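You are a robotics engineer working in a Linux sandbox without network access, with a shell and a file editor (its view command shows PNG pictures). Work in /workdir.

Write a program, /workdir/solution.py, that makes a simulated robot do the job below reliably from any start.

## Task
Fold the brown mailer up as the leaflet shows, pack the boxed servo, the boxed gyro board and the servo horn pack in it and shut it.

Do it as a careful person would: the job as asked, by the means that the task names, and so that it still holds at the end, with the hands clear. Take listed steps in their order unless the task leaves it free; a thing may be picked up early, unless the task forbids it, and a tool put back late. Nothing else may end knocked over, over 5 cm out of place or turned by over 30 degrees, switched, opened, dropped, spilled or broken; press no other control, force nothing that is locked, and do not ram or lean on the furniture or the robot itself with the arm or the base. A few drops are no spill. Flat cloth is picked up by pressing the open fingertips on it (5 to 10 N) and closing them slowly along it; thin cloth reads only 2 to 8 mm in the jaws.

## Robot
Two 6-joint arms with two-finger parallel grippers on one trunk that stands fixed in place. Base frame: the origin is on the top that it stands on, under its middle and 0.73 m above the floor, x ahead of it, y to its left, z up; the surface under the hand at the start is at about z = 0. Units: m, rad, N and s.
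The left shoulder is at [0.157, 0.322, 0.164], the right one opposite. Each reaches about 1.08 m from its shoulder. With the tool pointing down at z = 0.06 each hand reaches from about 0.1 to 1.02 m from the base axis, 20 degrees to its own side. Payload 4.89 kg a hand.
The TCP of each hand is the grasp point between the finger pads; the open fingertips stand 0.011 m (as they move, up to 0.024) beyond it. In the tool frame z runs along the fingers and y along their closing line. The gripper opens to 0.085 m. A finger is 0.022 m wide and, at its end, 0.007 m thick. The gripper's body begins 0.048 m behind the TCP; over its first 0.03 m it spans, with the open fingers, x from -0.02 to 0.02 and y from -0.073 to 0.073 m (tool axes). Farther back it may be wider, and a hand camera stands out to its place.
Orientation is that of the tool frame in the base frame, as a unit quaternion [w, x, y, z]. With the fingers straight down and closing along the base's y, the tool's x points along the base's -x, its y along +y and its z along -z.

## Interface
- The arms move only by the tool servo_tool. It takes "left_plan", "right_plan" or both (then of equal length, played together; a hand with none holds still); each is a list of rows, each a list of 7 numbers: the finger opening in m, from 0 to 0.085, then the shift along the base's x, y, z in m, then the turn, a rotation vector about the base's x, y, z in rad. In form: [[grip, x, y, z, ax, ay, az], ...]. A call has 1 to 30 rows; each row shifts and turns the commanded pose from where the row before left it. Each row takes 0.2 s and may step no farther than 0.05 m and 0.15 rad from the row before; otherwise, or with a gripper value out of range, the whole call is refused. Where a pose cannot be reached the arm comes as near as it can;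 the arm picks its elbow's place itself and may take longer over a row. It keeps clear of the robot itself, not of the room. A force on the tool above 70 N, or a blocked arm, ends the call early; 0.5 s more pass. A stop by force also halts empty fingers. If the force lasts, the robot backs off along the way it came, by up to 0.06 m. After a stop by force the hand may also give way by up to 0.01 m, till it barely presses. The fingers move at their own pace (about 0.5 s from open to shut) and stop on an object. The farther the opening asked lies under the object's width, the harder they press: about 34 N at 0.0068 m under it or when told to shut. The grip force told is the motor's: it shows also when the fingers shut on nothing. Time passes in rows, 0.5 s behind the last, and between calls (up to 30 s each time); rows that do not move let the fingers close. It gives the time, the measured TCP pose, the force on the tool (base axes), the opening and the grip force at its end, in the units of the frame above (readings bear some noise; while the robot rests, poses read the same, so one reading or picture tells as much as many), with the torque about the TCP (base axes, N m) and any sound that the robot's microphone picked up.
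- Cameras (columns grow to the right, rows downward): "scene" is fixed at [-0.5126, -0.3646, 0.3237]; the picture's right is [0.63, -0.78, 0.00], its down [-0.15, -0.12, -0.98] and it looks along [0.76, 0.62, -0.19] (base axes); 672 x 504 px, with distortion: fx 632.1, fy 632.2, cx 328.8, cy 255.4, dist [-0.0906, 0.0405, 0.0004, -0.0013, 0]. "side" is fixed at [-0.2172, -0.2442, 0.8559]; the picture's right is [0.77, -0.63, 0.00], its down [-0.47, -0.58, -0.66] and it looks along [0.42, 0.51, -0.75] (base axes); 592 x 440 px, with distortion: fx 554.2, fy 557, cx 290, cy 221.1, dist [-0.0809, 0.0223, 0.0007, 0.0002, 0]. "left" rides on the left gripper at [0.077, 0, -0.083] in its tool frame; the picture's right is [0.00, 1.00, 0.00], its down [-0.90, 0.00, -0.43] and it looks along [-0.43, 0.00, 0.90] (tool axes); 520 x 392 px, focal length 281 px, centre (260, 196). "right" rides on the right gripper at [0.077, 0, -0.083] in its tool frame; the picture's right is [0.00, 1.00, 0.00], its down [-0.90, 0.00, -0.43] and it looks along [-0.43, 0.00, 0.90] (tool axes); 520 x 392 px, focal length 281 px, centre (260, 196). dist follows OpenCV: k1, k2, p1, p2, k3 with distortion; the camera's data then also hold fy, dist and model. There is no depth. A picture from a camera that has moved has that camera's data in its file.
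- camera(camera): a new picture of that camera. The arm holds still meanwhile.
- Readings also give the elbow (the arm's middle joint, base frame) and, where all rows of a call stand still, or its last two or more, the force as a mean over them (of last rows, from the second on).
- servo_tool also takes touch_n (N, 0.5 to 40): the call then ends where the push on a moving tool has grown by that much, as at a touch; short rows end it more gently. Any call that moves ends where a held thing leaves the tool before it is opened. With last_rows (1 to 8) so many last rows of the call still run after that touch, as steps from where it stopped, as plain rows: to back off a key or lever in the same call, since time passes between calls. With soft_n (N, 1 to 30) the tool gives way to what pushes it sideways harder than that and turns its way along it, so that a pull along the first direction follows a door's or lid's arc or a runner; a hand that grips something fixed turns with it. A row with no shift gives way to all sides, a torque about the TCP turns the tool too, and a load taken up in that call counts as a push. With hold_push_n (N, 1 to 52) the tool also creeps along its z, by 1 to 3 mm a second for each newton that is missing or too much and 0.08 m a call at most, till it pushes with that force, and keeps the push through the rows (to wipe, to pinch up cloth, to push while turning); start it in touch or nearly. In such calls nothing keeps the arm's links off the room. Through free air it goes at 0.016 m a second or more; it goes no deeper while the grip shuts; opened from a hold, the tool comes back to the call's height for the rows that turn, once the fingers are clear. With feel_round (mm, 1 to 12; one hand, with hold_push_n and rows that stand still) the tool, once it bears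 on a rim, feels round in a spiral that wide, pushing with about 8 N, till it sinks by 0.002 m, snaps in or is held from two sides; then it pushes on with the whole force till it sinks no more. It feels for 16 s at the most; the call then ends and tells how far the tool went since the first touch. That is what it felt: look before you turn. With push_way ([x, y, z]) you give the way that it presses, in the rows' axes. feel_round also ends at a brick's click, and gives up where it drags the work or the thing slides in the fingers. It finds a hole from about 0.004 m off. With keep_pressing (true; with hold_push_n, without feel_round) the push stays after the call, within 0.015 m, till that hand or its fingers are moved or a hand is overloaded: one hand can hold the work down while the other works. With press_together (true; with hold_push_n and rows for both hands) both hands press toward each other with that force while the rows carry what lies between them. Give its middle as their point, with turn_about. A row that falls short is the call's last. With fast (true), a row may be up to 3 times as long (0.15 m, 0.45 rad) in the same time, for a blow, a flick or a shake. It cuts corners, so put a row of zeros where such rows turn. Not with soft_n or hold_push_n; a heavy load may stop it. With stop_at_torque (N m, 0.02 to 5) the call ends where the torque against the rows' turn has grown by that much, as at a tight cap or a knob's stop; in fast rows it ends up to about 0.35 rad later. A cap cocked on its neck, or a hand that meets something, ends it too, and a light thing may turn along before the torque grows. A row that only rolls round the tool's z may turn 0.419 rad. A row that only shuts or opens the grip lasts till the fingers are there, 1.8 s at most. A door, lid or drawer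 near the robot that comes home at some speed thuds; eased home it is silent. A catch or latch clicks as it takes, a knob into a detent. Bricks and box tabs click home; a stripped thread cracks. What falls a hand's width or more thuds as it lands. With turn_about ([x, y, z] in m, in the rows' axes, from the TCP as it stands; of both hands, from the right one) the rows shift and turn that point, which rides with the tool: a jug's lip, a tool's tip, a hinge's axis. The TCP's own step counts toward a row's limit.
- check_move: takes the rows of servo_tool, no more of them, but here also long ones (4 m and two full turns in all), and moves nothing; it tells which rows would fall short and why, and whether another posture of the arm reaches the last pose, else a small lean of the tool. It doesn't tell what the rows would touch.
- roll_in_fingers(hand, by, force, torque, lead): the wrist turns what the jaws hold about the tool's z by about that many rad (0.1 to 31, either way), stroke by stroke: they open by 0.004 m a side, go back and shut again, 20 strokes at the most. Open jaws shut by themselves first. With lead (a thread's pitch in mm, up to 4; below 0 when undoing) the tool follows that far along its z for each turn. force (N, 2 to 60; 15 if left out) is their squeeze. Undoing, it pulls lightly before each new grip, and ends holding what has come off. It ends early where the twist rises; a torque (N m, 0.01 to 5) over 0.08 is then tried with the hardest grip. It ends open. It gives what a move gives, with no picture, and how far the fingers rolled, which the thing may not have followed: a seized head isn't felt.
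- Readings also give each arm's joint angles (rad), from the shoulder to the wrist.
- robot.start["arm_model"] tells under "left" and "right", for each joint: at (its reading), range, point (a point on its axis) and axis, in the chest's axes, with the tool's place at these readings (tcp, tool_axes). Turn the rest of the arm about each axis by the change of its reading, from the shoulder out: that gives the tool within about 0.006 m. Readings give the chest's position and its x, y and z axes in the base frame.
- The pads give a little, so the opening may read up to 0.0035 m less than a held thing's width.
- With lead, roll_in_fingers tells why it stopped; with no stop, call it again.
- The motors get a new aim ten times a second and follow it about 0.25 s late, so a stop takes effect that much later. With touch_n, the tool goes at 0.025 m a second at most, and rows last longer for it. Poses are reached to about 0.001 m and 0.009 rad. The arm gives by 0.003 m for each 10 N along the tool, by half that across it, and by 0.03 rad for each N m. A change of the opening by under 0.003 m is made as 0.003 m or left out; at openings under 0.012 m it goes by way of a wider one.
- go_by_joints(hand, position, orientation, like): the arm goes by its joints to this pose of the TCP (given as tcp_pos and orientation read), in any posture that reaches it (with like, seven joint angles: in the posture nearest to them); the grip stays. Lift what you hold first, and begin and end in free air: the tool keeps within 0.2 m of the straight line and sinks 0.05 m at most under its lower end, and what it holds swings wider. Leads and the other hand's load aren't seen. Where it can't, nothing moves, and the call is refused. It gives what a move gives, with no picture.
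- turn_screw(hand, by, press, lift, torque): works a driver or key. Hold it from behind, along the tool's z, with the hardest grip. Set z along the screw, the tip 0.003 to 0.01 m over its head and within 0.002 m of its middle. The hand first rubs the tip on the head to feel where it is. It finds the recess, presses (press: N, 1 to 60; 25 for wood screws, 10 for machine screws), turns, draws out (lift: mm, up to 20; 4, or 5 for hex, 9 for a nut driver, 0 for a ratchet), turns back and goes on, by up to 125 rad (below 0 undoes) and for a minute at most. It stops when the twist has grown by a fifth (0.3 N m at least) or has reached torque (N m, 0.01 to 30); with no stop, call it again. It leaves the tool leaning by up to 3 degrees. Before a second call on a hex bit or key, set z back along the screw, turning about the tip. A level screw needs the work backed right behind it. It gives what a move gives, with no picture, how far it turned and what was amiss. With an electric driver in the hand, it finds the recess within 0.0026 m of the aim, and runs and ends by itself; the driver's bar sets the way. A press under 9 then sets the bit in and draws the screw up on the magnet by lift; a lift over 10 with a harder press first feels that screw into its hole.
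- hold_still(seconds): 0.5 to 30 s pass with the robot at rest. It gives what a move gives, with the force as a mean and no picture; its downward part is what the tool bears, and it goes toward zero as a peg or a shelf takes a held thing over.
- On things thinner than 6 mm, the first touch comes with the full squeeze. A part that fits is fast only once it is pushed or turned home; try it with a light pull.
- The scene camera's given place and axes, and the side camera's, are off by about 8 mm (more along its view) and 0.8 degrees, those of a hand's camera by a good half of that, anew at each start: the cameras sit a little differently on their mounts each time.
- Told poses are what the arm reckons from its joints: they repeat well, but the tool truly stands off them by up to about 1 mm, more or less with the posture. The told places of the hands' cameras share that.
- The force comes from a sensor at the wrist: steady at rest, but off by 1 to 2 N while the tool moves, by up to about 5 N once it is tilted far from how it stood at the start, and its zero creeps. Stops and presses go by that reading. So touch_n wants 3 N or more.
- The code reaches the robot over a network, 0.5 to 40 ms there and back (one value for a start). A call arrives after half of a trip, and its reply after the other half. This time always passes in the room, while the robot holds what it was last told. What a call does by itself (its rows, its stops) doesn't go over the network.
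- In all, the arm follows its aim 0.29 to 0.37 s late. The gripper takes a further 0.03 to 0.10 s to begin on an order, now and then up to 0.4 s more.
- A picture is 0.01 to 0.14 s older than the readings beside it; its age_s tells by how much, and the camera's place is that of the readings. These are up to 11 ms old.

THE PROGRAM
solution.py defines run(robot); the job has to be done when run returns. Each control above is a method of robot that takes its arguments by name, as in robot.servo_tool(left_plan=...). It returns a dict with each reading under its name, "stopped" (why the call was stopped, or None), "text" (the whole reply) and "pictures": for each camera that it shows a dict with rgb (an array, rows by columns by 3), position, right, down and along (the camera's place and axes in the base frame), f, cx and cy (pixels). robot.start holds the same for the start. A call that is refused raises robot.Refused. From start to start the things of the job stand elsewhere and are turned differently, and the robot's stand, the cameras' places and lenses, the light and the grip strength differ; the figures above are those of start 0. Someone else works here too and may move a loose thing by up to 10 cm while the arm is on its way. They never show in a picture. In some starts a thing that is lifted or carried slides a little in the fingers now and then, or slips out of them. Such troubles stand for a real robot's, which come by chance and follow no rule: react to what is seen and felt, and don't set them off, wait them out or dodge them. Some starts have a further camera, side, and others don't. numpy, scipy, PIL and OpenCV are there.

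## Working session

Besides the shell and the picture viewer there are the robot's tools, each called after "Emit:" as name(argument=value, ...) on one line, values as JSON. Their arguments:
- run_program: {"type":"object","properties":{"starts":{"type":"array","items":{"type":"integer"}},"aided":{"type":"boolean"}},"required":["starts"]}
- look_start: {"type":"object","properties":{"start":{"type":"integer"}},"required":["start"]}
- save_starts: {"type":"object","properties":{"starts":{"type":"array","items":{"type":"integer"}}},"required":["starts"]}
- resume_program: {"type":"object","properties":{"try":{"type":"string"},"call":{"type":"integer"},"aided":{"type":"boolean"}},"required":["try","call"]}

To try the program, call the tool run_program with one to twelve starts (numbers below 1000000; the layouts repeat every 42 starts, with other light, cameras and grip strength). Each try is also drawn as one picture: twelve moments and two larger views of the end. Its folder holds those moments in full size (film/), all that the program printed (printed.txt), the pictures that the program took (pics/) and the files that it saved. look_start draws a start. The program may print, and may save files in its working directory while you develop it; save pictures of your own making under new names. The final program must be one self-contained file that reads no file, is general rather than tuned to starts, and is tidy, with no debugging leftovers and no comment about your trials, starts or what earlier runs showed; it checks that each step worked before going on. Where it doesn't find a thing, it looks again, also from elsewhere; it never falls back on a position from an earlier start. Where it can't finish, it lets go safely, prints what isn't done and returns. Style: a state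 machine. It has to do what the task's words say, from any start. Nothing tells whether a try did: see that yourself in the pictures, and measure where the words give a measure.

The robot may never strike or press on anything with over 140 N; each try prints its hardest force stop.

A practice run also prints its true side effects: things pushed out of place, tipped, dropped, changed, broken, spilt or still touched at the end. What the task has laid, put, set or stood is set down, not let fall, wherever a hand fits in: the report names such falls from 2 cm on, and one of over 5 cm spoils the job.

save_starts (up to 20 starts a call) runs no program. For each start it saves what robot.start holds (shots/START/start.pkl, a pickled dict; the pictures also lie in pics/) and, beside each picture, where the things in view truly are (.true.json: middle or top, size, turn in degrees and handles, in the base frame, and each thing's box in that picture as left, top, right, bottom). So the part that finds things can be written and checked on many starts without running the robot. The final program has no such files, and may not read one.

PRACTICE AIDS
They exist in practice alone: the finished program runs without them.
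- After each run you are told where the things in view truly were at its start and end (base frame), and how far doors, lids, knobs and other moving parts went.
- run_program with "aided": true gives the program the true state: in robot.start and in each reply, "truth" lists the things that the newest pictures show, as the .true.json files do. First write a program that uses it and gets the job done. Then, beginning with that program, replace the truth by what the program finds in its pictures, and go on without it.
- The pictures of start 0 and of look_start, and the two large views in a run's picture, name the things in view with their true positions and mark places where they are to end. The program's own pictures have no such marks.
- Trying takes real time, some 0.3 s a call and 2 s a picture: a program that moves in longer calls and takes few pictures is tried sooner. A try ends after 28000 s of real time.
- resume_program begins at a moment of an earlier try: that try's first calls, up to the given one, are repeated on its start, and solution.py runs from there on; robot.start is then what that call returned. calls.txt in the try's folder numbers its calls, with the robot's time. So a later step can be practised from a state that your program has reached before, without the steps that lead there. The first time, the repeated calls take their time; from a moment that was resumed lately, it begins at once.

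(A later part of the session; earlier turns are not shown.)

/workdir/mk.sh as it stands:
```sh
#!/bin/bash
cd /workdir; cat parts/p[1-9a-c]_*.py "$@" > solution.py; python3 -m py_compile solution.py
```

```bash
cd /workdir; cat parts/p1_geometry.py; grep -h "slipped" runs/06[03]_*/out.txt | sort | uniq -c; cat /tmp/mock_all.txt; tail -n 2 /tmp/mock_3.txt /tmp/mock_41.txt
```

```text
"""Fold a mailer, pack three boxed parts in it and shut it, with two arms.

Lengths are in metres in the base frame. Places on the mailer are in millimetres in its own
frame: X to its right, Y toward the lid, Z up, from the middle of its base.
"""
import heapq
import itertools
from collections import Counter, namedtuple
from functools import cached_property, lru_cache

import cv2
import numpy as np
from scipy.linalg import block_diag
from scipy.optimize import least_squares
from scipy.spatial import cKDTree
from scipy.spatial.distance import cdist
from scipy.spatial.transform import Rotation

MM = 0.001
DEG = np.pi / 180
UP = np.array([0.0, 0.0, 1.0])
HANDS = ("left", "right")
FAR_AWAY = np.array([[9.0, 9.0, 9.0]])


class Trouble(Exception):
    """A step did not work."""


class NoWay(Trouble):
    """No plan was found for a step."""


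class Knock(Trouble):
    """A travelling arm met something."""


# ---------------------------------------------------------------- geometry

def unit(v):
    v = np.asarray(v, float)
    return v / np.linalg.norm(v)


def turn(rotvec):
    return cv2.Rodrigues(np.asarray(rotvec, float))[0]


def turn_between(first, second):
    return Rotation.from_matrix(second @ first.T).as_rotvec()


def wrap(angle):
    return (angle + np.pi) % (2 * np.pi) - np.pi


def heading(angle):
    return np.array([np.cos(angle), np.sin(angle), 0.0])


def other(hand):
    return "left" if hand == "right" else "right"


def tool_axes(camera_side, lean=0.0, toward=0.0):
    """Fingers down with the camera toward one heading, then the wrist leant toward another."""
    x = heading(camera_side)
    upright = np.column_stack([x, np.cross(-UP, x), -UP])
    return turn(lean * heading(toward + np.pi / 2)) @ upright


def dots(a, b, step):
    count = max(2, int(np.ceil(np.linalg.norm(np.subtract(b, a)) / step)) + 1)
    return np.linspace(a, b, count)


def lifted(flat, height):
    return np.column_stack([flat, np.full(len(flat), height)])


def thinned(points, step):
    return np.unique(np.round(points / step), axis=0) * step


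class Placed:
    """A thing that lies on the table, with a frame of its own."""

    def __init__(self, centre, yaw):
        self.centre = np.array([centre[0], centre[1], 0.0])
        self.yaw = float(yaw)

    @cached_property
    def axes(self):
        return turn(self.yaw * UP)

    def world(self, points):
        return self.centre + np.asarray(points, float) @ self.axes.T * MM

    def local(self, points):
        return (np.asarray(points, float) - self.centre) @ self.axes / MM

    def place(self, pose):
        """A pose of its own frame, in the base frame."""
        return self.centre + self.axes @ pose[0], self.axes @ pose[1]

    def apart(self, another):
        """How far it lies from another place, with a turn counted as the way of a point 17 cm out."""
        return np.hypot(np.linalg.norm(self.centre - another.centre), 0.17 * wrap(self.yaw - another.yaw))


def fill_outline(outline, step):
    """Points along the rim of a polygon and on a grid within it."""
    outline = np.asarray(outline, np.float32)
    rim = [dots(a, b, step)[:-1] for a, b in zip(outline, np.roll(outline, -1, 0))]
    low, high = outline.min(0), outline.max(0)
    grid = [(x, y) for x in np.arange(low[0], high[0], step) for y in np.arange(low[1], high[1], step)
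            if cv2.pointPolygonTest(outline, (float(x), float(y)), True) > step / 2]
    return np.vstack(rim + [np.reshape(grid, (-1, 2))])


# ---------------------------------------------------------------- the mailer

CARD = 3.0
WALL_Y = 56.5
EAR_X = 90.0
SIDE_X = 93.2
TOP_X = 156.3
INNER_X = 163.1
LID_Y = 119.6
WING_X = 82.0
FLAP_Y = 229.1
FRONT_EDGE = -118.5
FLAP_EDGE = 285.0
SIDE_EDGE = 222.0


def mirrored(half):
    return half + [(-x, y) for x, y in reversed(half)]


def panel_table():
    """Each panel's parent, a point of its crease, the way it extends and its flat outline."""
    table = {
        "base": (None, (0, 0), (0, 0), mirrored([(SIDE_X, -WALL_Y), (SIDE_X, WALL_Y)])),
        "front": ("base", (0, -WALL_Y), (0, -1),
                  mirrored([(3, -109), (8, -112.5), (10, FRONT_EDGE), (EAR_X, FRONT_EDGE), (EAR_X, -WALL_Y)])),
        "back": ("base", (0, WALL_Y), (0, 1), mirrored([(EAR_X, WALL_Y), (EAR_X, LID_Y)])),
        "lid": ("back", (0, LID_Y), (0, 1), mirrored([(WING_X, LID_Y), (WING_X, FLAP_Y)])),
        "flap": ("lid", (0, FLAP_Y), (0, 1),
                 mirrored([(77, FLAP_Y), (77, 265), (75, 274), (68, 282), (57, FLAP_EDGE)])),
    }
    ear = [(EAR_X, 59), (137, 59), (140, 62), (140, 102), (117, 115), (EAR_X, 117)]
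    wing = [(WING_X, 120.5), (100, 126), (113, 136), (125, 150), (135, 166), (135, 203), (WING_X, 222)]
    for side, s in (("left", -1), ("right", 1)):
        for name, parent, crease, outline in (
                ("front ear", "front", EAR_X, [(x, -y) for x, y in ear]),
                ("back ear", "back", EAR_X, ear),
                ("wing", "lid", WING_X, wing),
                ("outer", "base", SIDE_X, [(SIDE_X, -57.5), (TOP_X, -57.5), (TOP_X, 57.5), (SIDE_X, 57.5)]),
                ("top", side + " outer", TOP_X, [(TOP_X, -53.5), (INNER_X, -53.5), (INNER_X, 53.5), (TOP_X, 53.5)]),
                ("inner", side + " top", INNER_X, [(INNER_X, -53.5), (SIDE_EDGE, -51), (SIDE_EDGE, 51), (INNER_X, 53.5)])):
            table[f"{side} {name}"] = (parent, (s * crease, 0), (s, 0), [(s * x, y) for x, y in outline])
    return table


PANELS = panel_table()
PANEL_DOTS = {name: fill_outline(panel[3], 10.0) for name, panel in PANELS.items()}
SIDES = {"left": -1, "right": 1}


def side_panels(side):
    return tuple(f"{side} {name}" for name in ("outer", "top", "inner"))


def boxed_in(side):
    """The folds that stand square once this side wall is locked."""
    return "front", "back", f"{side} front ear", f"{side} back ear", *side_panels(side)


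def is_rolled(folds, side):
    return min(folds[name] for name in side_panels(side)) > 75


def is_flat(folds):
    return max(folds.values()) < 5


def loose_folds(folds):
    """The folds that may have changed unnoticed."""
    fixed = [name for side in SIDES if is_rolled(folds, side) for name in boxed_in(side)]
    return ["front"] if is_flat(folds) else [name for name in PANELS if name not in fixed]


def panel_frames(folds):
    """For fold angles in degrees, the turn and shift that take each panel from flat to its place."""
    frames = {}
    for name, (parent, crease, way, _) in PANELS.items():
        if parent is None:
            frames[name] = (np.eye(3), np.zeros(3))
            continue
        pivot = np.array([*crease, CARD / 2])
        fold = turn(np.array([way[1], -way[0], 0.0]) * folds.get(name, 0.0) * DEG)
        axes, shift = frames[parent]
        frames[name] = (axes @ fold, axes @ (pivot - fold @ pivot) + shift)
    return frames


def on_panel(folds, name, flat_point):
    axes, shift = panel_frames(folds)[name]
    return axes @ np.asarray(flat_point, float) + shift


def card_dots(folds, without=()):
    """Points all over the folded panels, in the mailer's frame."""
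    frames = panel_frames(folds)
    return np.vstack([lifted(flat, CARD / 2) @ frames[name][0].T + frames[name][1]
                      for name, flat in PANEL_DOTS.items() if name not in without])


class Mailer(Placed):
    """Where the mailer lies and how far each crease is folded."""

    def __init__(self, centre, yaw, folds=None):
        super().__init__(centre, yaw)
        self.folds = {name: 0.0 for name in PANELS} | dict(folds or {})

    def bent(self, folds):
        return Mailer(self.centre, self.yaw, self.folds | folds)

    def cloud(self):
        return self.world(card_dots(self.folds))


# ---------------------------------------------------------------- the boxed parts

# Each part's size in mm, its range of hues in degrees (warm is 0, green 90), and the strength that tells it from card.
PARTS = {
    "servo horn pack": ((50, 36, 17), (33, 66), 0.95),
    "boxed gyro board": ((54, 38, 17), (70, 135), 0.25),
    "boxed servo": ((58, 42, 20), (150, 220), 0.25),
}
BOX_CORNERS = np.array([(x, y, z) for x in np.linspace(-0.5, 0.5, 5) for y in np.linspace(-0.5, 0.5, 4) for z in (0.0, 1.0)])


class Part(Placed):
    """A boxed part that lies with its length along its own X."""

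    def __init__(self, name, centre, yaw):
        super().__init__(centre, yaw)
        self.name = name

    def cloud(self):
        return self.world(BOX_CORNERS * PARTS[self.name][0])
      4   the boxed gyro board has slipped out
      2   the boxed servo has slipped out
      2   the servo horn pack has slipped out
==> /tmp/mock_3.txt <==
  [r0 14 (0.24,-0.08,225)]
The mailer is packed and shut.

==> /tmp/mock_41.txt <==
  [r0 14 (0.36,-0.04,285)]
The mailer is packed and shut.
```

```bash
cd /workdir; ./mk.sh exp/aid.py; cat /tmp/mock_all.txt; tail -qn 1 /tmp/mock_7.txt /tmp/mock_23.txt
```

```text
KeyError: 'surveyed'
The mailer is packed and shut.
```

Emit:
run_program(starts=[133,141,135,136,138,139,140,142,143,147,155,161], aided=true)

```text
start 133: the program ran to its end; ended at 1774 s after 571 calls; force stops 0; side effects: none; picture: runs/066_start133/film.png
truly, at the start (base frame, m): brown mailer middle [0.06, 0.19, 0.002], turned -106.0 degrees; boxed servo middle [0.232, 0.433, 0.01], turned -74.0 degrees; brown mailer inside top [0.064, 0.189, 0.003], turned -106.0 degrees; boxed gyro board middle [0.141, -0.032, 0.009], turned -126.0 degrees; servo horn pack middle [0.262, -0.059, 0.009], turned -81.0 degrees; brown mailer tuck flap middle [0.307, 0.117, 0.002], turned to -0.0 degrees (shut 90.0, open 0.0); mailer leaflet middle [0.515, 0.342, 0.133], turned -91.0 degrees; brown mailer lid middle [0.227, 0.141, 0.002], turned to -0.0 degrees (shut 90.0, open 0.0); brown mailer right lid wing middle [0.198, 0.04, 0.002], turned to 0.0 degrees (shut 90.0, open 0.0); brown mailer left lid wing middle [0.257, 0.242, 0.002], turned to 0.0 degrees (shut 90.0, open 0.0); brown mailer back wall middle [0.145, 0.165, 0.002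], turned to -0.0 degrees (shut 90.0, open 0.0)
truly, at the end (base frame, m): brown mailer middle [0.361, -0.04, 0.002], turned 105.0 degrees; boxed servo middle [0.347, 0.013, 0.013], turned 14.0 degrees; boxed gyro board middle [0.373, -0.095, 0.012], turned -168.0 degrees; servo horn pack middle [0.362, -0.042, 0.012], turned 15.0 degrees
truly, parts that move: brown mailer tuck flap turns from 90 (shut) to 0 (open) degrees: -0 at the start, -0 to 114.8 on the way, 88.1 at the end; brown mailer lid turns from 90 (shut) to 0 (open) degrees: -0 at the start, -12.4 to 91.5 on the way, 91.4 at the end; brown mailer right lid wing turns from 90 (shut) to 0 (open) degrees: 0 at the start, 0 to 157.2 on the way, 92.4 at the end; brown mailer left lid wing turns from 90 (shut) to 0 (open) degrees: 0 at the start, 0 to 156.9 on the way, 92.3 at the end; brown mailer back wall turns from 90 (shut) to 0 (open) degrees: -0 at the start, -0.1 to 153.4 on the way, 90.9 at the end; brown mailer left inner wall turns from 90 (shut) to 0 (open) degrees: 0 at the start, 0 to 103.7 on the way, 92.4 at the end; brown mailer right back ear turns from 90 (shut) to 0 (open) degrees: 0 at the start, -47.3 to 157 on the way, 89.8 at the end; brown mailer right inner wall turns from 90 (shut) to 0 (open) degrees: 0 at the start, 0 to 109.8 on the way, 90.8 at the end
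  the servo horn pack is not in the fingers
== #570 t=1769 cpu=253 23:19:59 The mailer is packed and shut.
calls 571 t 1774.2 cpu 253

start 141: the program ran to its end; ended at 1841 s after 587 calls; force stops 0; side effects: none; picture: runs/066_start141/film.png
truly, at the start (base frame, m): brown mailer middle [0.264, -0.359, 0.002], turned 99.0 degrees; boxed servo middle [0.028, -0.649, 0.01], turned -50.0 degrees; brown mailer inside top [0.261, -0.36, 0.003], turned 99.0 degrees; boxed gyro board middle [0.394, -0.111, 0.009], turned 140.0 degrees; servo horn pack middle [0.158, -0.062, 0.009], turned 101.0 degrees; brown mailer left inner wall middle [0.295, -0.551, 0.002], turned to 0.0 degrees (shut 90.0, open 0.0); brown mailer left front ear middle [0.368, -0.459, 0.002], turned to -0.0 degrees (shut 90.0, open 0.0); brown mailer left wall top middle [0.289, -0.517, 0.002], turned to 0.0 degrees (shut 90.0, open 0.0); brown mailer left outer wall middle [0.284, -0.482, 0.002], turned to -0.0 degrees (shut 90.0, open 0.0); brown mailer right front ear middle [0.332, -0.232, 0.002], turned to -0.0 degrees (shut 90.0, open 0.0); brown mailer left back ear middle [0.197, -0.486, 0.002], turned to 0.0 degrees (shut 90.0, open 0.0); brown mailer front wall middle [0.351, -0.345, 0.002], turned to 0.0 degrees (shut 90.0, open 0.0); brown mailer right inner wall middle [0.234, -0.167, 0.002], turned to 0.0 degrees (shut 90.0, open 0.0); brown mailer right wall top middle [0.239, -0.201, 0.002], turned to 0.0 degrees (shut 90.0, open 0.0)
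truly, at the end (base frame, m): brown mailer middle [0.362, 0.001, 0.002], turned -75.0 degrees; boxed servo middle [0.373, -0.049, 0.013], turned 14.0 degrees; brown mailer inside top [0.366, 0.002, 0.003], turned -75.0 degrees; boxed gyro board middle [0.34, 0.038, 0.012], turned 0.0 degrees; servo horn pack middle [0.362, -0.001, 0.02], turned -164.0 degrees
truly, parts that move: brown mailer left inner wall turns from 90 (shut) to 0 (open) degrees: 0 at the start, 0 to 101.8 on the way, 91.1 at the end; brown mailer left front ear turns from 90 (shut) to 0 (open) degrees: -0 at the start, -14.5 to 155.6 on the way, 89.6 at the end; brown mailer left wall top turns from 90 (shut) to 0 (open) degrees: 0 at the start, -0.1 to 88.8 on the way, 88.3 at the end; brown mailer left outer wall turns from 90 (shut) to 0 (open) degrees: -0 at the start, -1.5 to 90.4 on the way, 89.6 at the end; brown mailer right front ear turns from 90 (shut) to 0 (open) degrees: -0 at the start, -14.5 to 156.4 on the way, 89.5 at the end; brown mailer left back ear turns from 90 (shut) to 0 (open) degrees: 0 at the start, -37 to 155.6 on the way, 89.5 at the end; brown mailer front wall turns from 90 (shut) to 0 (open) degrees: 0 at the start, 0 to 141.9 on the way, 89.3 at the end; brown mailer right inner wall turns from 90 (shut) to 0 (open) degrees: 0 at the start, -0.1 to 109.3 on the way, 88.8 at the end
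  the boxed servo has slipped out
  the boxed gyro board has slipped out
== #586 t=1835 cpu=422 23:30:29 The mailer is packed and shut.
calls 587 t 1841.3 cpu 422

start 135: the program ran to its end; ended at 654 s after 156 calls; force stops 0; side effects: none; picture: runs/066_start135/film.png
truly, at the start (base frame, m): brown mailer middle [0.02, 0.186, 0.002], turned -99.0 degrees; boxed servo middle [0.227, 0.378, 0.01], turned 128.0 degrees; brown mailer inside top [0.024, 0.186, 0.003], turned -99.0 degrees; boxed gyro board middle [0.106, -0.01, 0.009], turned 171.0 degrees; servo horn pack middle [0.258, -0.004, 0.009], turned -6.0 degrees; mailer leaflet middle [0.482, 0.267, 0.133], turned -99.0 degrees; brown mailer tuck flap middle [0.274, 0.145, 0.002], turned to -0.0 degrees (shut 90.0, open 0.0); brown mailer right lid wing middle [0.176, 0.054, 0.002], turned to 0.0 degrees (shut 90.0, open 0.0); brown mailer lid middle [0.192, 0.158, 0.002], turned to -0.0 degrees (shut 90.0, open 0.0); brown mailer left lid wing middle [0.209, 0.262, 0.002], turned to 0.0 degrees (shut 90.0, open 0.0); brown mailer right back ear middle [0.087, 0.059, 0.002], turned to 0.0 degrees (shut 90.0, open 0.0); brown mailer back wall middle [0.107, 0.172, 0.002], turned to -0.0 degrees (shut 90.0, open 0.0)
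truly, at the end (base frame, m): brown mailer middle [0.02, 0.208, 0.002], turned -79.0 degrees; boxed servo middle [0.28, 0.481, 0.01], turned 172.0 degrees; brown mailer inside top [0.024, 0.208, 0.003], turned -79.0 degrees; boxed gyro board middle [0.199, -0.678, 0.009], turned 136.0 degrees; servo horn pack middle [0.359, -0.64, 0.009], turned -5.0 degrees
truly, parts that move: brown mailer tuck flap turns from 90 (shut) to 0 (open) degrees: -0 at the start, -0 to -0 on the way, 0 at the end; brown mailer right lid wing turns from 90 (shut) to 0 (open) degrees: 0 at the start, 0 to 0 on the way, 0 at the end; brown mailer lid turns from 90 (shut) to 0 (open) degrees: -0 at the start, -0 to -0 on the way, -0 at the end; brown mailer left lid wing turns from 90 (shut) to 0 (open) degrees: 0 at the start, 0 to 0 on the way, 0 at the end; brown mailer right back ear turns from 90 (shut) to 0 (open) degrees: 0 at the start, 0 to 0 on the way, 0 at the end; brown mailer back wall turns from 90 (shut) to 0 (open) degrees: -0 at the start, -0 to -0 on the way, 0 at the end; brown mailer left inner wall turns from 90 (shut) to 0 (open) degrees: 0 at the start, 0 to 0 on the way, 0 at the end; brown mailer left wall top turns from 90 (shut) to 0 (open) degrees: 0 at the start, 0 to 0 on the way, 0 at the end
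  the blank cannot be pushed to a place with room for the arms
  the boxed gyro board has slipped out
  the boxed gyro board has slipped out
  the blank cannot be pushed to a place with room for the arms
  the blank cannot be pushed to a place with room for the arms
  the blank cannot be pushed to a place with room for the arms
== #154 t=644 cpu=1135 23:26:52 The mailer is not finished: the step 'place_blank' does not work. Done so far: nothing.
calls 156 t 653.8 cpu 1135

start 136: the program ran to its end; ended at 1757 s after 578 calls; force stops 0; side effects: none; picture: runs/066_start136/film.png
truly, at the start (base frame, m): brown mailer middle [0.116, 0.186, 0.002], turned -118.0 degrees; boxed servo middle [0.277, 0.471, 0.01], turned 111.0 degrees; brown mailer inside top [0.12, 0.184, 0.003], turned -118.0 degrees; boxed gyro board middle [0.136, -0.06, 0.009], turned 147.0 degrees; servo horn pack middle [0.219, -0.099, 0.009], turned 37.0 degrees; mailer leaflet middle [0.52, 0.288, 0.133], turned -92.0 degrees; brown mailer tuck flap middle [0.343, 0.065, 0.002], turned to -0.0 degrees (shut 90.0, open 0.0); brown mailer left lid wing middle [0.32, 0.196, 0.002], turned to 0.0 degrees (shut 90.0, open 0.0); brown mailer lid middle [0.27, 0.104, 0.002], turned to -0.0 degrees (shut 90.0, open 0.0); brown mailer left inner wall middle [0.208, 0.357, 0.002], turned to 0.0 degrees (shut 90.0, open 0.0); brown mailer left wall top middle [0.192, 0.327, 0.002], turned to 0.0 degrees (shut 90.0, open 0.0); brown mailer right lid wing middle [0.221, 0.011, 0.002], turned to 0.0 degrees (shut 90.0, open 0.0); brown mailer left back ear middle [0.247, 0.247, 0.002], turned to 0.0 degrees (shut 90.0, open 0.0); brown mailer back wall middle [0.194, 0.144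, 0.002], turned to -0.0 degrees (shut 90.0, open 0.0); brown mailer left outer wall middle [0.175, 0.296, 0.002], turned to -0.0 degrees (shut 90.0, open 0.0); brown mailer right back ear middle [0.139, 0.044, 0.002], turned to 0.0 degrees (shut 90.0, open 0.0)
truly, at the end (base frame, m): brown mailer middle [0.359, -0.079, 0.002], turned 104.0 degrees; boxed servo middle [0.346, -0.026, 0.013], turned -167.0 degrees; brown mailer inside top [0.356, -0.08, 0.003], turned 104.0 degrees; boxed gyro board middle [0.374, -0.134, 0.012], turned -169.0 degrees; servo horn pack middle [0.362, -0.081, 0.012], turned 14.0 degrees
truly, parts that move: brown mailer tuck flap turns from 90 (shut) to 0 (open) degrees: -0 at the start, -0 to 115.2 on the way, 88.1 at the end; brown mailer left lid wing turns from 90 (shut) to 0 (open) degrees: 0 at the start, -0.1 to 157.5 on the way, 92.3 at the end; brown mailer lid turns from 90 (shut) to 0 (open) degrees: -0 at the start, -12.1 to 91.5 on the way, 91.5 at the end; brown mailer left inner wall turns from 90 (shut) to 0 (open) degrees: 0 at the start, -0.1 to 108.9 on the way, 93.8 at the end; brown mailer left wall top turns from 90 (shut) to 0 (open) degrees: 0 at the start, 0 to 86.3 on the way, 85.6 at the end; brown mailer right lid wing turns from 90 (shut) to 0 (open) degrees: 0 at the start, 0 to 160.3 on the way, 94.3 at the end; brown mailer left back ear turns from 90 (shut) to 0 (open) degrees: 0 at the start, -42.8 to 156.3 on the way, 89.5 at the end; brown mailer back wall turns from 90 (shut) to 0 (open) degrees: -0 at the start, -0.1 to 152.2 on the way, 90.9 at the end
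== #577 t=1752 cpu=227 23:16:10 The mailer is packed and shut.
calls 578 t 1757.5 cpu 227

start 138: the program ran to its end; ended at 1921 s after 628 calls; force stops 0; side effects: none; picture: runs/066_start138/film.png
truly, at the start (base frame, m): brown mailer middle [0.117, 0.167, 0.002], turned -120.0 degrees; boxed servo middle [0.319, 0.333, 0.01], turned 43.0 degrees; brown mailer inside top [0.12, 0.165, 0.003], turned -120.0 degrees; servo horn pack middle [0.122, -0.154, 0.009], turned 7.0 degrees; mailer leaflet middle [0.558, 0.22, 0.133], turned -73.0 degrees; door lever middle [0.772, 0.761, 0.291], turned to -0.0 degrees (shut 0.0, open 40.0); brown mailer tuck flap middle [0.34, 0.039, 0.002], turned to -0.0 degrees (shut 90.0, open 0.0); brown mailer left lid wing middle [0.321, 0.172, 0.002], turned to 0.0 degrees (shut 90.0, open 0.0); brown mailer lid middle [0.268, 0.08, 0.002], turned to -0.0 degrees (shut 90.0, open 0.0); light switch rocker middle [0.734, 0.35, 0.463], turned to 7.0 degrees (shut -7.0, open 7.0); brown mailer right lid wing middle [0.217, -0.011, 0.002], turned to 0.0 degrees (shut 90.0, open 0.0)
truly, at the end (base frame, m): brown mailer middle [0.362, -0.001, 0.002], turned -75.0 degrees; boxed servo middle [0.374, -0.055, 0.013], turned 14.0 degrees; brown mailer inside top [0.366, 0.0, 0.003], turned -75.0 degrees; servo horn pack middle [0.358, 0.0, 0.012], turned 15.0 degrees; light switch rocker middle [0.734, 0.35, 0.463], turned to 7.0 degrees (shut -7.0, open 7.0)
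truly, parts that move: door lever turns from 0 (shut) to 40 (open) degrees: -0 at the start, -0 to -0 on the way, -0 at the end; brown mailer tuck flap turns from 90 (shut) to 0 (open) degrees: -0 at the start, -0 to 115.3 on the way, 88.1 at the end; brown mailer left lid wing turns from 90 (shut) to 0 (open) degrees: 0 at the start, 0 to 158 on the way, 93 at the end; brown mailer lid turns from 90 (shut) to 0 (open) degrees: -0 at the start, -11.7 to 91.5 on the way, 91.5 at the end; light switch rocker turns from -7 (shut) to 7 (open) degrees: 7 at the start, 7 to 7 on the way, 7 at the end; brown mailer right lid wing turns from 90 (shut) to 0 (open) degrees: 0 at the start, 0 to 166.3 on the way, 92.6 at the end; brown mailer right back ear turns from 90 (shut) to 0 (open) degrees: 0 at the start, -47.7 to 155.5 on the way, 89.5 at the end; brown mailer right inner wall turns from 90 (shut) to 0 (open) degrees: 0 at the start, 0 to 108.8 on the way, 89 at the end
== #627 t=1915 cpu=253 23:20:45 The mailer is packed and shut.
calls 628 t 1921.0 cpu 253

start 139: the program ran to its end; ended at 2812 s after 819 calls; force stops 0; side effects: none; picture: runs/066_start139/film.png
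truly, at the start (base frame, m): brown mailer middle [0.065, 0.184, 0.002], turned -93.0 degrees; boxed servo middle [0.206, 0.417, 0.01], turned -108.0 degrees; brown mailer inside top [0.069, 0.184, 0.003], turned -93.0 degrees; boxed gyro board middle [0.277, -0.105, 0.009], turned 52.0 degrees; servo horn pack middle [0.151, -0.069, 0.009], turned -54.0 degrees; mailer leaflet middle [0.498, 0.119, 0.133], turned -92.0 degrees; brown mailer tuck flap middle [0.322, 0.171, 0.002], turned to -0.0 degrees (shut 90.0, open 0.0); brown mailer right lid wing middle [0.234, 0.07, 0.002], turned to 0.0 degrees (shut 90.0, open 0.0); brown mailer lid middle [0.24, 0.175, 0.002], turned to -0.0 degrees (shut 90.0, open 0.0); brown mailer left lid wing middle [0.245, 0.28, 0.002], turned to 0.0 degrees (shut 90.0, open 0.0); brown mailer left back ear middle [0.158, 0.295, 0.002], turned to 0.0 degrees (shut 90.0, open 0.0); brown mailer right back ear middle [0.146, 0.065, 0.002], turned to 0.0 degrees (shut 90.0, open 0.0); brown mailer back wall middle [0.153, 0.18, 0.002], turned to -0.0 degrees (shut 90.0, open 0.0); brown mailer left inner wall middle [0.076, 0.378, 0.002], turned to 0.0 degrees (shut 90.0, open 0.0); brown mailer left wall top middle [0.074, 0.344, 0.002], turned to 0.0 degrees (shut 90.0, open 0.0); brown mailer left outer wall middle [0.072, 0.309, 0.002], turned to -0.0 degrees (shut 90.0, open 0.0)
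truly, at the end (base frame, m): brown mailer middle [0.241, -0.081, 0.002], turned -135.0 degrees; boxed servo middle [0.2, -0.118, 0.013], turned -45.0 degrees; brown mailer inside top [0.244, -0.083, 0.003], turned -135.0 degrees; boxed gyro board middle [0.279, -0.041, 0.012], turned 133.0 degrees; servo horn pack middle [0.241, -0.079, 0.012], turned -43.0 degrees
truly, parts that move: brown mailer tuck flap turns from 90 (shut) to 0 (open) degrees: -0 at the start, -0 to 113.3 on the way, 88.2 at the end; brown mailer right lid wing turns from 90 (shut) to 0 (open) degrees: 0 at the start, -0.1 to 157 on the way, 92.1 at the end; brown mailer lid turns from 90 (shut) to 0 (open) degrees: -0 at the start, -12.2 to 91.4 on the way, 91.4 at the end; brown mailer left lid wing turns from 90 (shut) to 0 (open) degrees: 0 at the start, 0 to 158.6 on the way, 93.5 at the end; brown mailer left back ear turns from 90 (shut) to 0 (open) degrees: 0 at the start, -44.5 to 159.7 on the way, 89.6 at the end; brown mailer right back ear turns from 90 (shut) to 0 (open) degrees: 0 at the start, -44.5 to 156 on the way, 89.5 at the end; brown mailer back wall turns from 90 (shut) to 0 (open) degrees: -0 at the start, -0 to 152.6 on the way, 91 at the end; brown mailer left inner wall turns from 90 (shut) to 0 (open) degrees: 0 at the start, 0 to 110.8 on the way, 89.3 at the end
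  the boxed servo has slipped out
  the mailer is not where it was
  there is no free way for the right hand
  the boxed gyro board is not in the fingers
  the mailer is not where it was
== #818 t=2807 cpu=807 23:58:15 The mailer is packed and shut.
calls 819 t 2811.9 cpu 807

start 140: the program ran to its end; ended at 1835 s after 603 calls; force stops 0; side effects: none; picture: runs/066_start140/film.png
truly, at the start (base frame, m): brown mailer middle [0.178, 0.182, 0.002], turned -90.0 degrees; boxed servo middle [0.284, 0.404, 0.01], turned 11.0 degrees; brown mailer inside top [0.182, 0.182, 0.003], turned -90.0 degrees; boxed gyro board middle [0.329, -0.003, 0.009], turned 117.0 degrees; servo horn pack middle [0.181, -0.118, 0.009], turned -84.0 degrees; mailer leaflet middle [0.571, 0.109, 0.133], turned -86.0 degrees; brown mailer right lid wing middle [0.354, 0.077, 0.002], turned to 0.0 degrees (shut 90.0, open 0.0); brown mailer right back ear middle [0.265, 0.067, 0.002], turned to 0.0 degrees (shut 90.0, open 0.0); brown mailer lid middle [0.353, 0.183, 0.002], turned to -0.0 degrees (shut 90.0, open 0.0); brown mailer tuck flap middle [0.435, 0.183, 0.002], turned to -0.0 degrees (shut 90.0, open 0.0); brown mailer back wall middle [0.266, 0.182, 0.002], turned to -0.0 degrees (shut 90.0, open 0.0); brown mailer right outer wall middle [0.179, 0.057, 0.002], turned to -0.0 degrees (shut 90.0, open 0.0); brown mailer right wall top middle [0.179, 0.022, 0.002], turned to 0.0 degrees (shut 90.0, open 0.0); brown mailer right inner wall middle [0.179, -0.012, 0.002], turned to 0.0 degrees (shut 90.0, open 0.0); brown mailer left lid wing middle [0.353, 0.288, 0.002], turned to 0.0 degrees (shut 90.0, open 0.0); brown mailer left back ear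 middle [0.264, 0.297, 0.002], turned to 0.0 degrees (shut 90.0, open 0.0)
truly, at the end (base frame, m): brown mailer middle [0.362, 0.0, 0.002], turned -105.0 degrees; boxed servo middle [0.342, -0.051, 0.013], turned 163.0 degrees; brown mailer inside top [0.366, -0.001, 0.003], turned -105.0 degrees; boxed gyro board middle [0.376, 0.056, 0.012], turned 162.0 degrees; servo horn pack middle [0.358, 0.004, 0.012], turned -15.0 degrees
truly, parts that move: brown mailer right lid wing turns from 90 (shut) to 0 (open) degrees: 0 at the start, 0 to 159.5 on the way, 93.9 at the end; brown mailer right back ear turns from 90 (shut) to 0 (open) degrees: 0 at the start, -43.1 to 155.1 on the way, 89.5 at the end; brown mailer lid turns from 90 (shut) to 0 (open) degrees: -0 at the start, -10.8 to 91.3 on the way, 91.3 at the end; brown mailer tuck flap turns from 90 (shut) to 0 (open) degrees: -0 at the start, -0 to 115.4 on the way, 88.3 at the end; brown mailer back wall turns from 90 (shut) to 0 (open) degrees: -0 at the start, -0.1 to 152.2 on the way, 91.1 at the end; brown mailer right outer wall turns from 90 (shut) to 0 (open) degrees: -0 at the start, -1.4 to 90.4 on the way, 89.6 at the end; brown mailer right wall top turns from 90 (shut) to 0 (open) degrees: 0 at the start, -0.1 to 90.6 on the way, 90.2 at the end; brown mailer right inner wall turns from 90 (shut) to 0 (open) degrees: 0 at the start, 0 to 101.3 on the way, 89.2 at the end
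== #602 t=1830 cpu=233 23:19:09 The mailer is packed and shut.
calls 603 t 1835.4 cpu 233

start 142: the program ran to its end; ended at 2538 s after 790 calls; force stops 0; side effects: none; picture: runs/066_start142/film.png
truly, at the start (base frame, m): brown mailer middle [0.144, 0.08, 0.002], turned -77.0 degrees; boxed servo middle [0.264, 0.446, 0.01], turned -143.0 degrees; brown mailer inside top [0.148, 0.081, 0.003], turned -77.0 degrees; boxed gyro board middle [0.336, -0.079, 0.009], turned -1.0 degrees; servo horn pack middle [0.264, -0.179, 0.009], turned 171.0 degrees; mailer leaflet middle [0.533, 0.285, 0.133], turned -88.0 degrees; brown mailer right lid wing middle [0.339, 0.018, 0.002], turned to 0.0 degrees (shut 90.0, open 0.0); brown mailer tuck flap middle [0.395, 0.139, 0.002], turned to -0.0 degrees (shut 90.0, open 0.0); light switch rocker middle [0.734, 0.35, 0.463], turned to 7.0 degrees (shut -7.0, open 7.0); brown mailer lid middle [0.314, 0.12, 0.002], turned to -0.0 degrees (shut 90.0, open 0.0); brown mailer right back ear middle [0.255, -0.012, 0.002], turned to 0.0 degrees (shut 90.0, open 0.0); brown mailer left lid wing middle [0.29, 0.223, 0.002], turned to 0.0 degrees (shut 90.0, open 0.0); brown mailer back wall middle [0.23, 0.1, 0.002], turned to -0.0 degrees (shut 90.0, open 0.0); brown mailer right inner wall middle [0.189, -0.109, 0.002], turned to 0.0 degrees (shut 90.0, open 0.0); brown mailer right wall top middle [0.181, -0.075, 0.002], turned to 0.0 degrees (shut 90.0, open 0.0)
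truly, at the end (base frame, m): brown mailer middle [0.363, -0.039, 0.002], turned -75.0 degrees; boxed servo middle [0.373, -0.094, 0.013], turned 14.0 degrees; brown mailer inside top [0.366, -0.038, 0.003], turned -75.0 degrees; boxed gyro board middle [0.347, 0.014, 0.012], turned -167.0 degrees; servo horn pack middle [0.36, -0.039, 0.012], turned 15.0 degrees; light switch rocker middle [0.734, 0.35, 0.463], turned to 7.0 degrees (shut -7.0, open 7.0)
truly, parts that move: brown mailer right lid wing turns from 90 (shut) to 0 (open) degrees: 0 at the start, 0 to 159.1 on the way, 93.8 at the end; brown mailer tuck flap turns from 90 (shut) to 0 (open) degrees: -0 at the start, -0 to 116 on the way, 88.1 at the end; light switch rocker turns from -7 (shut) to 7 (open) degrees: 7 at the start, 7 to 7 on the way, 7 at the end; brown mailer lid turns from 90 (shut) to 0 (open) degrees: -0 at the start, -11.2 to 91.5 on the way, 91.5 at the end; brown mailer right back ear turns from 90 (shut) to 0 (open) degrees: 0 at the start, -46.2 to 154.2 on the way, 89.5 at the end; brown mailer left lid wing turns from 90 (shut) to 0 (open) degrees: 0 at the start, 0 to 159.5 on the way, 93.9 at the end; brown mailer back wall turns from 90 (shut) to 0 (open) degrees: -0 at the start, -0.1 to 153.1 on the way, 90.9 at the end; brown mailer right inner wall turns from 90 (shut) to 0 (open) degrees: 0 at the start, 0 to 105.1 on the way, 93.1 at the end
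  the servo horn pack has slipped out
  the servo horn pack has slipped out
  there is no free way for the right hand
  there is no free way for the right hand
  there is no free way for the right hand
== #789 t=2533 cpu=734 23:53:11 The mailer is packed and shut.
calls 790 t 2537.6 cpu 734

start 143: the program ran to its end; ended at 2152 s after 671 calls; force stops 0; side effects: none; picture: runs/066_start143/film.png
truly, at the start (base frame, m): brown mailer middle [0.135, 0.228, 0.002], turned -71.0 degrees; boxed servo middle [0.316, 0.452, 0.01], turned -178.0 degrees; brown mailer inside top [0.139, 0.229, 0.003], turned -71.0 degrees; boxed gyro board middle [0.295, 0.023, 0.009], turned -54.0 degrees; servo horn pack middle [0.203, -0.105, 0.009], turned 6.0 degrees; mailer leaflet middle [0.539, 0.116, 0.133], turned -101.0 degrees; brown mailer right lid wing middle [0.334, 0.184, 0.002], turned to 0.0 degrees (shut 90.0, open 0.0); brown mailer right back ear middle [0.254, 0.147, 0.002], turned to 0.0 degrees (shut 90.0, open 0.0); brown mailer right inner wall middle [0.197, 0.044, 0.002], turned to 0.0 degrees (shut 90.0, open 0.0); brown mailer right wall top middle [0.186, 0.076, 0.002], turned to 0.0 degrees (shut 90.0, open 0.0); brown mailer tuck flap middle [0.379, 0.31, 0.002], turned to -0.0 degrees (shut 90.0, open 0.0); brown mailer right outer wall middle [0.175, 0.11, 0.002], turned to -0.0 degrees (shut 90.0, open 0.0); brown mailer lid middle [0.3, 0.284, 0.002], turned to -0.0 degrees (shut 90.0, open 0.0); light switch rocker middle [0.734, 0.35, 0.463], turned to 7.0 degrees (shut -7.0, open 7.0); brown mailer back wall middle [0.219, 0.256, 0.002], turned to -0.0 degrees (shut 90.0, open 0.0); brown mailer left lid wing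 middle [0.267, 0.384, 0.002], turned to 0.0 degrees (shut 90.0, open 0.0)
truly, at the end (base frame, m): brown mailer middle [0.279, -0.039, 0.002], turned -44.0 degrees; brown mailer inside top [0.282, -0.036, 0.003], turned -44.0 degrees; boxed gyro board middle [0.237, -0.001, 0.012], turned 43.0 degrees; servo horn pack middle [0.276, -0.039, 0.012], turned -135.0 degrees; light switch rocker middle [0.734, 0.35, 0.463], turned to 7.0 degrees (shut -7.0, open 7.0)
truly, parts that move: brown mailer right lid wing turns from 90 (shut) to 0 (open) degrees: 0 at the start, 0 to 160.8 on the way, 91.9 at the end; brown mailer right back ear turns from 90 (shut) to 0 (open) degrees: 0 at the start, -40 to 155.8 on the way, 89.5 at the end; brown mailer right inner wall turns from 90 (shut) to 0 (open) degrees: 0 at the start, 0 to 109.6 on the way, 89.5 at the end; brown mailer right wall top turns from 90 (shut) to 0 (open) degrees: 0 at the start, 0 to 91.3 on the way, 89.8 at the end; brown mailer tuck flap turns from 90 (shut) to 0 (open) degrees: -0 at the start, -0.3 to 115.9 on the way, 88.3 at the end; brown mailer right outer wall turns from 90 (shut) to 0 (open) degrees: -0 at the start, -0.8 to 90.4 on the way, 89.6 at the end; brown mailer lid turns from 90 (shut) to 0 (open) degrees: -0 at the start, -10.7 to 91.3 on the way, 91.3 at the end; light switch rocker turns from -7 (shut) to 7 (open) degrees: 7 at the start, 7 to 7 on the way, 7 at the end
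  the mailer is not where it was
== #670 t=2148 cpu=553 23:42:47 The mailer is packed and shut.
calls 671 t 2151.7 cpu 553

start 147: the program ran to its end; ended at 1793 s after 591 calls; force stops 0; side effects: none; picture: runs/066_start147/film.png
truly, at the start (base frame, m): brown mailer middle [0.222, -0.429, 0.002], turned 104.0 degrees; boxed servo middle [0.063, -0.714, 0.01], turned 171.0 degrees; brown mailer inside top [0.219, -0.43, 0.003], turned 104.0 degrees; boxed gyro board middle [0.266, -0.165, 0.009], turned -165.0 degrees; servo horn pack middle [0.067, -0.193, 0.009], turned -102.0 degrees; brown mailer left inner wall middle [0.268, -0.617, 0.002], turned to 0.0 degrees (shut 90.0, open 0.0); brown mailer left wall top middle [0.26, -0.584, 0.002], turned to 0.0 degrees (shut 90.0, open 0.0); brown mailer left outer wall middle [0.252, -0.55, 0.002], turned to -0.0 degrees (shut 90.0, open 0.0); brown mailer left back ear middle [0.165, -0.561, 0.002], turned to 0.0 degrees (shut 90.0, open 0.0); brown mailer left front ear middle [0.334, -0.52, 0.002], turned to -0.0 degrees (shut 90.0, open 0.0); brown mailer left lid wing middle [0.077, -0.572, 0.002], turned to 0.0 degrees (shut 90.0, open 0.0); brown mailer right front ear middle [0.28, -0.297, 0.002], turned to -0.0 degrees (shut 90.0, open 0.0); brown mailer back wall middle [0.137, -0.449, 0.002], turned to -0.0 degrees (shut 90.0, open 0.0); brown mailer front wall middle [0.308, -0.408, 0.002], turned to 0.0 degrees (shut 90.0, open 0.0)
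truly, at the end (base frame, m): brown mailer middle [0.241, 0.082, 0.002], turned -46.0 degrees; boxed servo middle [0.276, 0.04, 0.013], turned 43.0 degrees; brown mailer inside top [0.244, 0.085, 0.003], turned -46.0 degrees; boxed gyro board middle [0.199, 0.121, 0.012], turned -138.0 degrees; servo horn pack middle [0.238, 0.082, 0.012], turned 44.0 degrees
truly, parts that move: brown mailer left inner wall turns from 90 (shut) to 0 (open) degrees: 0 at the start, 0 to 99.9 on the way, 88.2 at the end; brown mailer left wall top turns from 90 (shut) to 0 (open) degrees: 0 at the start, -0.2 to 92.5 on the way, 91.1 at the end; brown mailer left outer wall turns from 90 (shut) to 0 (open) degrees: -0 at the start, -0.2 to 90.4 on the way, 89.6 at the end; brown mailer left back ear turns from 90 (shut) to 0 (open) degrees: 0 at the start, -48.4 to 157.1 on the way, 89.5 at the end; brown mailer left front ear turns from 90 (shut) to 0 (open) degrees: -0 at the start, -12.2 to 156.2 on the way, 89.5 at the end; brown mailer left lid wing turns from 90 (shut) to 0 (open) degrees: 0 at the start, 0 to 158.7 on the way, 93.3 at the end; brown mailer right front ear turns from 90 (shut) to 0 (open) degrees: -0 at the start, -12.2 to 157.5 on the way, 89.7 at the end; brown mailer back wall turns from 90 (shut) to 0 (open) degrees: -0 at the start, -0.1 to 153.7 on the way, 91 at the end
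  the boxed gyro board is not in the fingers
== #590 t=1787 cpu=394 23:30:23 The mailer is packed and shut.
calls 591 t 1792.7 cpu 394

start 155: the program ran to its end; ended at 2080 s after 650 calls; force stops 0; side effects: none; picture: runs/066_start155/film.png
truly, at the start (base frame, m): brown mailer middle [0.272, -0.537, 0.002], turned 68.0 degrees; boxed servo middle [0.095, -0.758, 0.01], turned -16.0 degrees; brown mailer inside top [0.268, -0.536, 0.003], turned 68.0 degrees; boxed gyro board middle [0.395, -0.214, 0.009], turned 90.0 degrees; brown mailer left front ear middle [0.31, -0.676, 0.002], turned to -0.0 degrees (shut 90.0, open 0.0); brown mailer left inner wall middle [0.201, -0.718, 0.002], turned to 0.0 degrees (shut 90.0, open 0.0); brown mailer left wall top middle [0.213, -0.686, 0.002], turned to 0.0 degrees (shut 90.0, open 0.0); brown mailer left outer wall middle [0.226, -0.654, 0.002], turned to -0.0 degrees (shut 90.0, open 0.0); brown mailer front wall middle [0.353, -0.569, 0.002], turned to 0.0 degrees (shut 90.0, open 0.0); brown mailer left back ear middle [0.149, -0.612, 0.002], turned to 0.0 degrees (shut 90.0, open 0.0); brown mailer back wall middle [0.19, -0.505, 0.002], turned to -0.0 degrees (shut 90.0, open 0.0); brown mailer left lid wing middle [0.071, -0.571, 0.002], turned to 0.0 degrees (shut 90.0, open 0.0); brown mailer right front ear middle [0.394, -0.462, 0.002], turned to -0.0 degrees (shut 90.0, open 0.0); brown mailer right inner wall middle [0.343, -0.357, 0.002], turned to 0.0 degrees (shut 90.0, open 0.0)
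truly, at the end (base frame, m): brown mailer middle [0.358, -0.202, 0.002], turned 14.0 degrees; boxed servo middle [0.412, -0.189, 0.013], turned -77.0 degrees; brown mailer inside top [0.357, -0.198, 0.003], turned 14.0 degrees; boxed gyro board middle [0.305, -0.216, 0.012], turned 101.0 degrees
truly, parts that move: brown mailer left front ear turns from 90 (shut) to 0 (open) degrees: -0 at the start, -17.7 to 157.4 on the way, 89.5 at the end; brown mailer left inner wall turns from 90 (shut) to 0 (open) degrees: 0 at the start, -0.1 to 109.7 on the way, 92.9 at the end; brown mailer left wall top turns from 90 (shut) to 0 (open) degrees: 0 at the start, 0 to 93.8 on the way, 86.4 at the end; brown mailer left outer wall turns from 90 (shut) to 0 (open) degrees: -0 at the start, -0 to 90.4 on the way, 89.6 at the end; brown mailer front wall turns from 90 (shut) to 0 (open) degrees: 0 at the start, 0 to 142.9 on the way, 89.3 at the end; brown mailer left back ear turns from 90 (shut) to 0 (open) degrees: 0 at the start, -39.7 to 155.5 on the way, 89.5 at the end; brown mailer back wall turns from 90 (shut) to 0 (open) degrees: -0 at the start, -0.1 to 151.3 on the way, 90.9 at the end; brown mailer left lid wing turns from 90 (shut) to 0 (open) degrees: 0 at the start, 0 to 160 on the way, 94.2 at the end
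  the boxed servo is not in the fingers
  the mailer is not where it was
== #649 t=2072 cpu=365 23:29:24 The mailer is packed and shut.
calls 650 t 2080.1 cpu 365

start 161: the program ran to its end; ended at 1873 s after 590 calls; force stops 0; side effects: none; picture: runs/066_start161/film.png
truly, at the start (base frame, m): brown mailer middle [0.229, -0.433, 0.002], turned 104.0 degrees; boxed servo middle [0.094, -0.681, 0.01], turned 111.0 degrees; brown mailer inside top [0.225, -0.434, 0.003], turned 104.0 degrees; boxed gyro board middle [0.167, -0.161, 0.009], turned 142.0 degrees; servo horn pack middle [0.339, -0.218, 0.009], turned 79.0 degrees; brown mailer left inner wall middle [0.275, -0.622, 0.002], turned to 0.0 degrees (shut 90.0, open 0.0); brown mailer left wall top middle [0.267, -0.588, 0.002], turned to 0.0 degrees (shut 90.0, open 0.0); brown mailer left outer wall middle [0.259, -0.554, 0.002], turned to -0.0 degrees (shut 90.0, open 0.0); brown mailer left back ear middle [0.172, -0.565, 0.002], turned to 0.0 degrees (shut 90.0, open 0.0); brown mailer left front ear middle [0.34, -0.524, 0.002], turned to -0.0 degrees (shut 90.0, open 0.0); brown mailer left lid wing middle [0.084, -0.577, 0.002], turned to 0.0 degrees (shut 90.0, open 0.0)
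truly, at the end (base frame, m): brown mailer middle [0.28, 0.002, 0.002], turned -45.0 degrees; boxed servo middle [0.316, -0.042, 0.013], turned 43.0 degrees; brown mailer inside top [0.283, 0.005, 0.003], turned -45.0 degrees; boxed gyro board middle [0.241, 0.043, 0.012], turned 42.0 degrees; servo horn pack middle [0.278, 0.001, 0.012], turned 45.0 degrees
truly, parts that move: brown mailer left inner wall turns from 90 (shut) to 0 (open) degrees: 0 at the start, 0 to 109.8 on the way, 90.6 at the end; brown mailer left wall top turns from 90 (shut) to 0 (open) degrees: 0 at the start, 0 to 90.5 on the way, 88.8 at the end; brown mailer left outer wall turns from 90 (shut) to 0 (open) degrees: -0 at the start, -1.4 to 90.4 on the way, 89.6 at the end; brown mailer left back ear turns from 90 (shut) to 0 (open) degrees: 0 at the start, -53.7 to 155 on the way, 89.5 at the end; brown mailer left front ear turns from 90 (shut) to 0 (open) degrees: -0 at the start, -12.9 to 156.4 on the way, 89.5 at the end; brown mailer left lid wing turns from 90 (shut) to 0 (open) degrees: 0 at the start, 0 to 158 on the way, 92.9 at the end; light switch rocker turns from -7 (shut) to 7 (open) degrees: 7 at the start, 7 to 7 on the way, 7 at the end; brown mailer tuck flap turns from 90 (shut) to 0 (open) degrees: -0 at the start, -0 to 114.4 on the way, 88.3 at the end
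  the mailer is not where it was
== #589 t=1868 cpu=365 23:28:59 The mailer is packed and shut.
calls 590 t 1873.3 cpu 365
```

```bash
cd /workdir; cut -c1-170 runs/066_start135/out.txt; cat /tmp/mock_all.txt; tail -n 5 /tmp/mock_7.txt
```

```text
== #0 t=0 cpu=0 22:28:45 search
    survey (0.020,0.186,261.0) err 0.9,-0.6,-0.2  
    table [-0.05 -0.92  0.66  0.58] obstacles 6048 [-0.12 -0.4   0.    0.68  0.52  0.3 ] {' pack': (2, 1), 'board': (2, -2), 'servo': (2, -1)}
== #40 t=78 cpu=23 22:32:07 place_blank
  the blank cannot be pushed to a place with room for the arms
== #40 t=78 cpu=230 22:46:53 recover
    look 0.94/671 (0.020,0.186,261.0) err 0.1,0.3,-0.2  
== #47 t=130 cpu=234 22:47:39 place_blank
    parked  pack (0.360,-0.640,354.9) #61
    #69 t=237.3 ['stopped in row 8 (right hand): the held thing left the tool; the commanded pose is now the measured one']
  the boxed gyro board has slipped out
== #69 t=237 cpu=382 22:59:10 recover
    look 0.94/667 (0.020,0.186,261.0) err 0.1,0.2,-0.2  
== #77 t=267 cpu=386 22:59:43 seek boxed gyro board
== #81 t=286 cpu=387 23:00:00 place_blank
    parked servo (0.280,0.480,171.9) #92
    #98 t=359.7 ['stopped in row 6 (right hand): the held thing left the tool; the commanded pose is now the measured one']
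  the boxed gyro board has slipped out
== #98 t=360 cpu=425 23:02:50 recover
    look 0.93/602 (0.020,0.186,261.0) err -0.0,0.2,-0.3  
== #106 t=390 cpu=429 23:03:34 seek boxed gyro board
== #109 t=400 cpu=431 23:03:48 place_blank
    parked board (0.200,-0.680,315.8) #122
    push left [ 88. 252.] -> [-31. 274.]
    predicted (0.029,0.197,284.1) station (0.280,-0.200,180.0)
    look 0.91/216 (0.020,0.208,281.0) err 1.1,0.5,0.2  
== #133 t=504 cpu=471 23:06:28 place_blank
  the blank cannot be pushed to a place with room for the arms
== #133 t=504 cpu=706 23:15:28 recover
    look 0.92/673 (0.020,0.208,281.0) err 1.0,0.5,0.2  
== #140 t=548 cpu=708 23:16:01 place_blank
  the blank cannot be pushed to a place with room for the arms
== #140 t=548 cpu=926 23:21:44 recover
    look 0.90/662 (0.020,0.208,281.0) err 0.8,0.4,0.2  
== #147 t=596 cpu=929 23:22:23 place_blank
  the blank cannot be pushed to a place with room for the arms
== #147 t=596 cpu=1132 23:26:11 recover
    look 0.90/662 (0.020,0.208,281.0) err 0.9,0.4,0.1  
== #154 t=644 cpu=1135 23:26:52 The mailer is not finished: the step 'place_blank' does not work. Done so far: nothing.
calls 156 t 653.8 cpu 1135
3 cpu 204 sim 1188 calls 421 pics 53 push 5 park 3 carry 11 | The mailer is packed and shut. {}
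41 cpu 170 sim 934 calls 333 pics 43 push 3 park 2 carry 7 | The mailer is packed and shut. {}
7 cpu 124 sim 1006 calls 345 pics 44 push 3 park 2 carry 6 | The mailer is packed and shut. {}
23 cpu 1138 sim 888 calls 312 pics 40 push 0 park 3 carry 6 | The mailer is packed and shut. {}
1 cpu 1802 sim 889 calls 307 pics 40 push 0 park 3 carry 5 | The mailer is packed and shut. {}
4 cpu 1221 sim 897 calls 315 pics 41 push 3 park 2 carry 5 | The mailer is packed and shut. {}
38 cpu 358 sim 865 calls 300 pics 39 push 3 park 2 carry 4 | The mailer is packed and shut. {}
15 cpu 879 sim 889 calls 317 pics 42 push 2 park 3 carry 5 | The mailer is packed and shut. {}
12 cpu 493 sim 948 calls 330 pics 41 push 4 park 3 carry 5 | The mailer is packed and shut. {}
30 cpu 361 sim 972 calls 351 pics 45 push 1 park 3 carry 9 | The mailer is packed and shut. {'there is no free way for the right hand': 1}
  carried (0.36,-0.04,285) 30s
  [r0 7 (0.36,-0.04,285)]
shut_lid
  [r0 14 (0.36,-0.04,285)]
The mailer is packed and shut.
```

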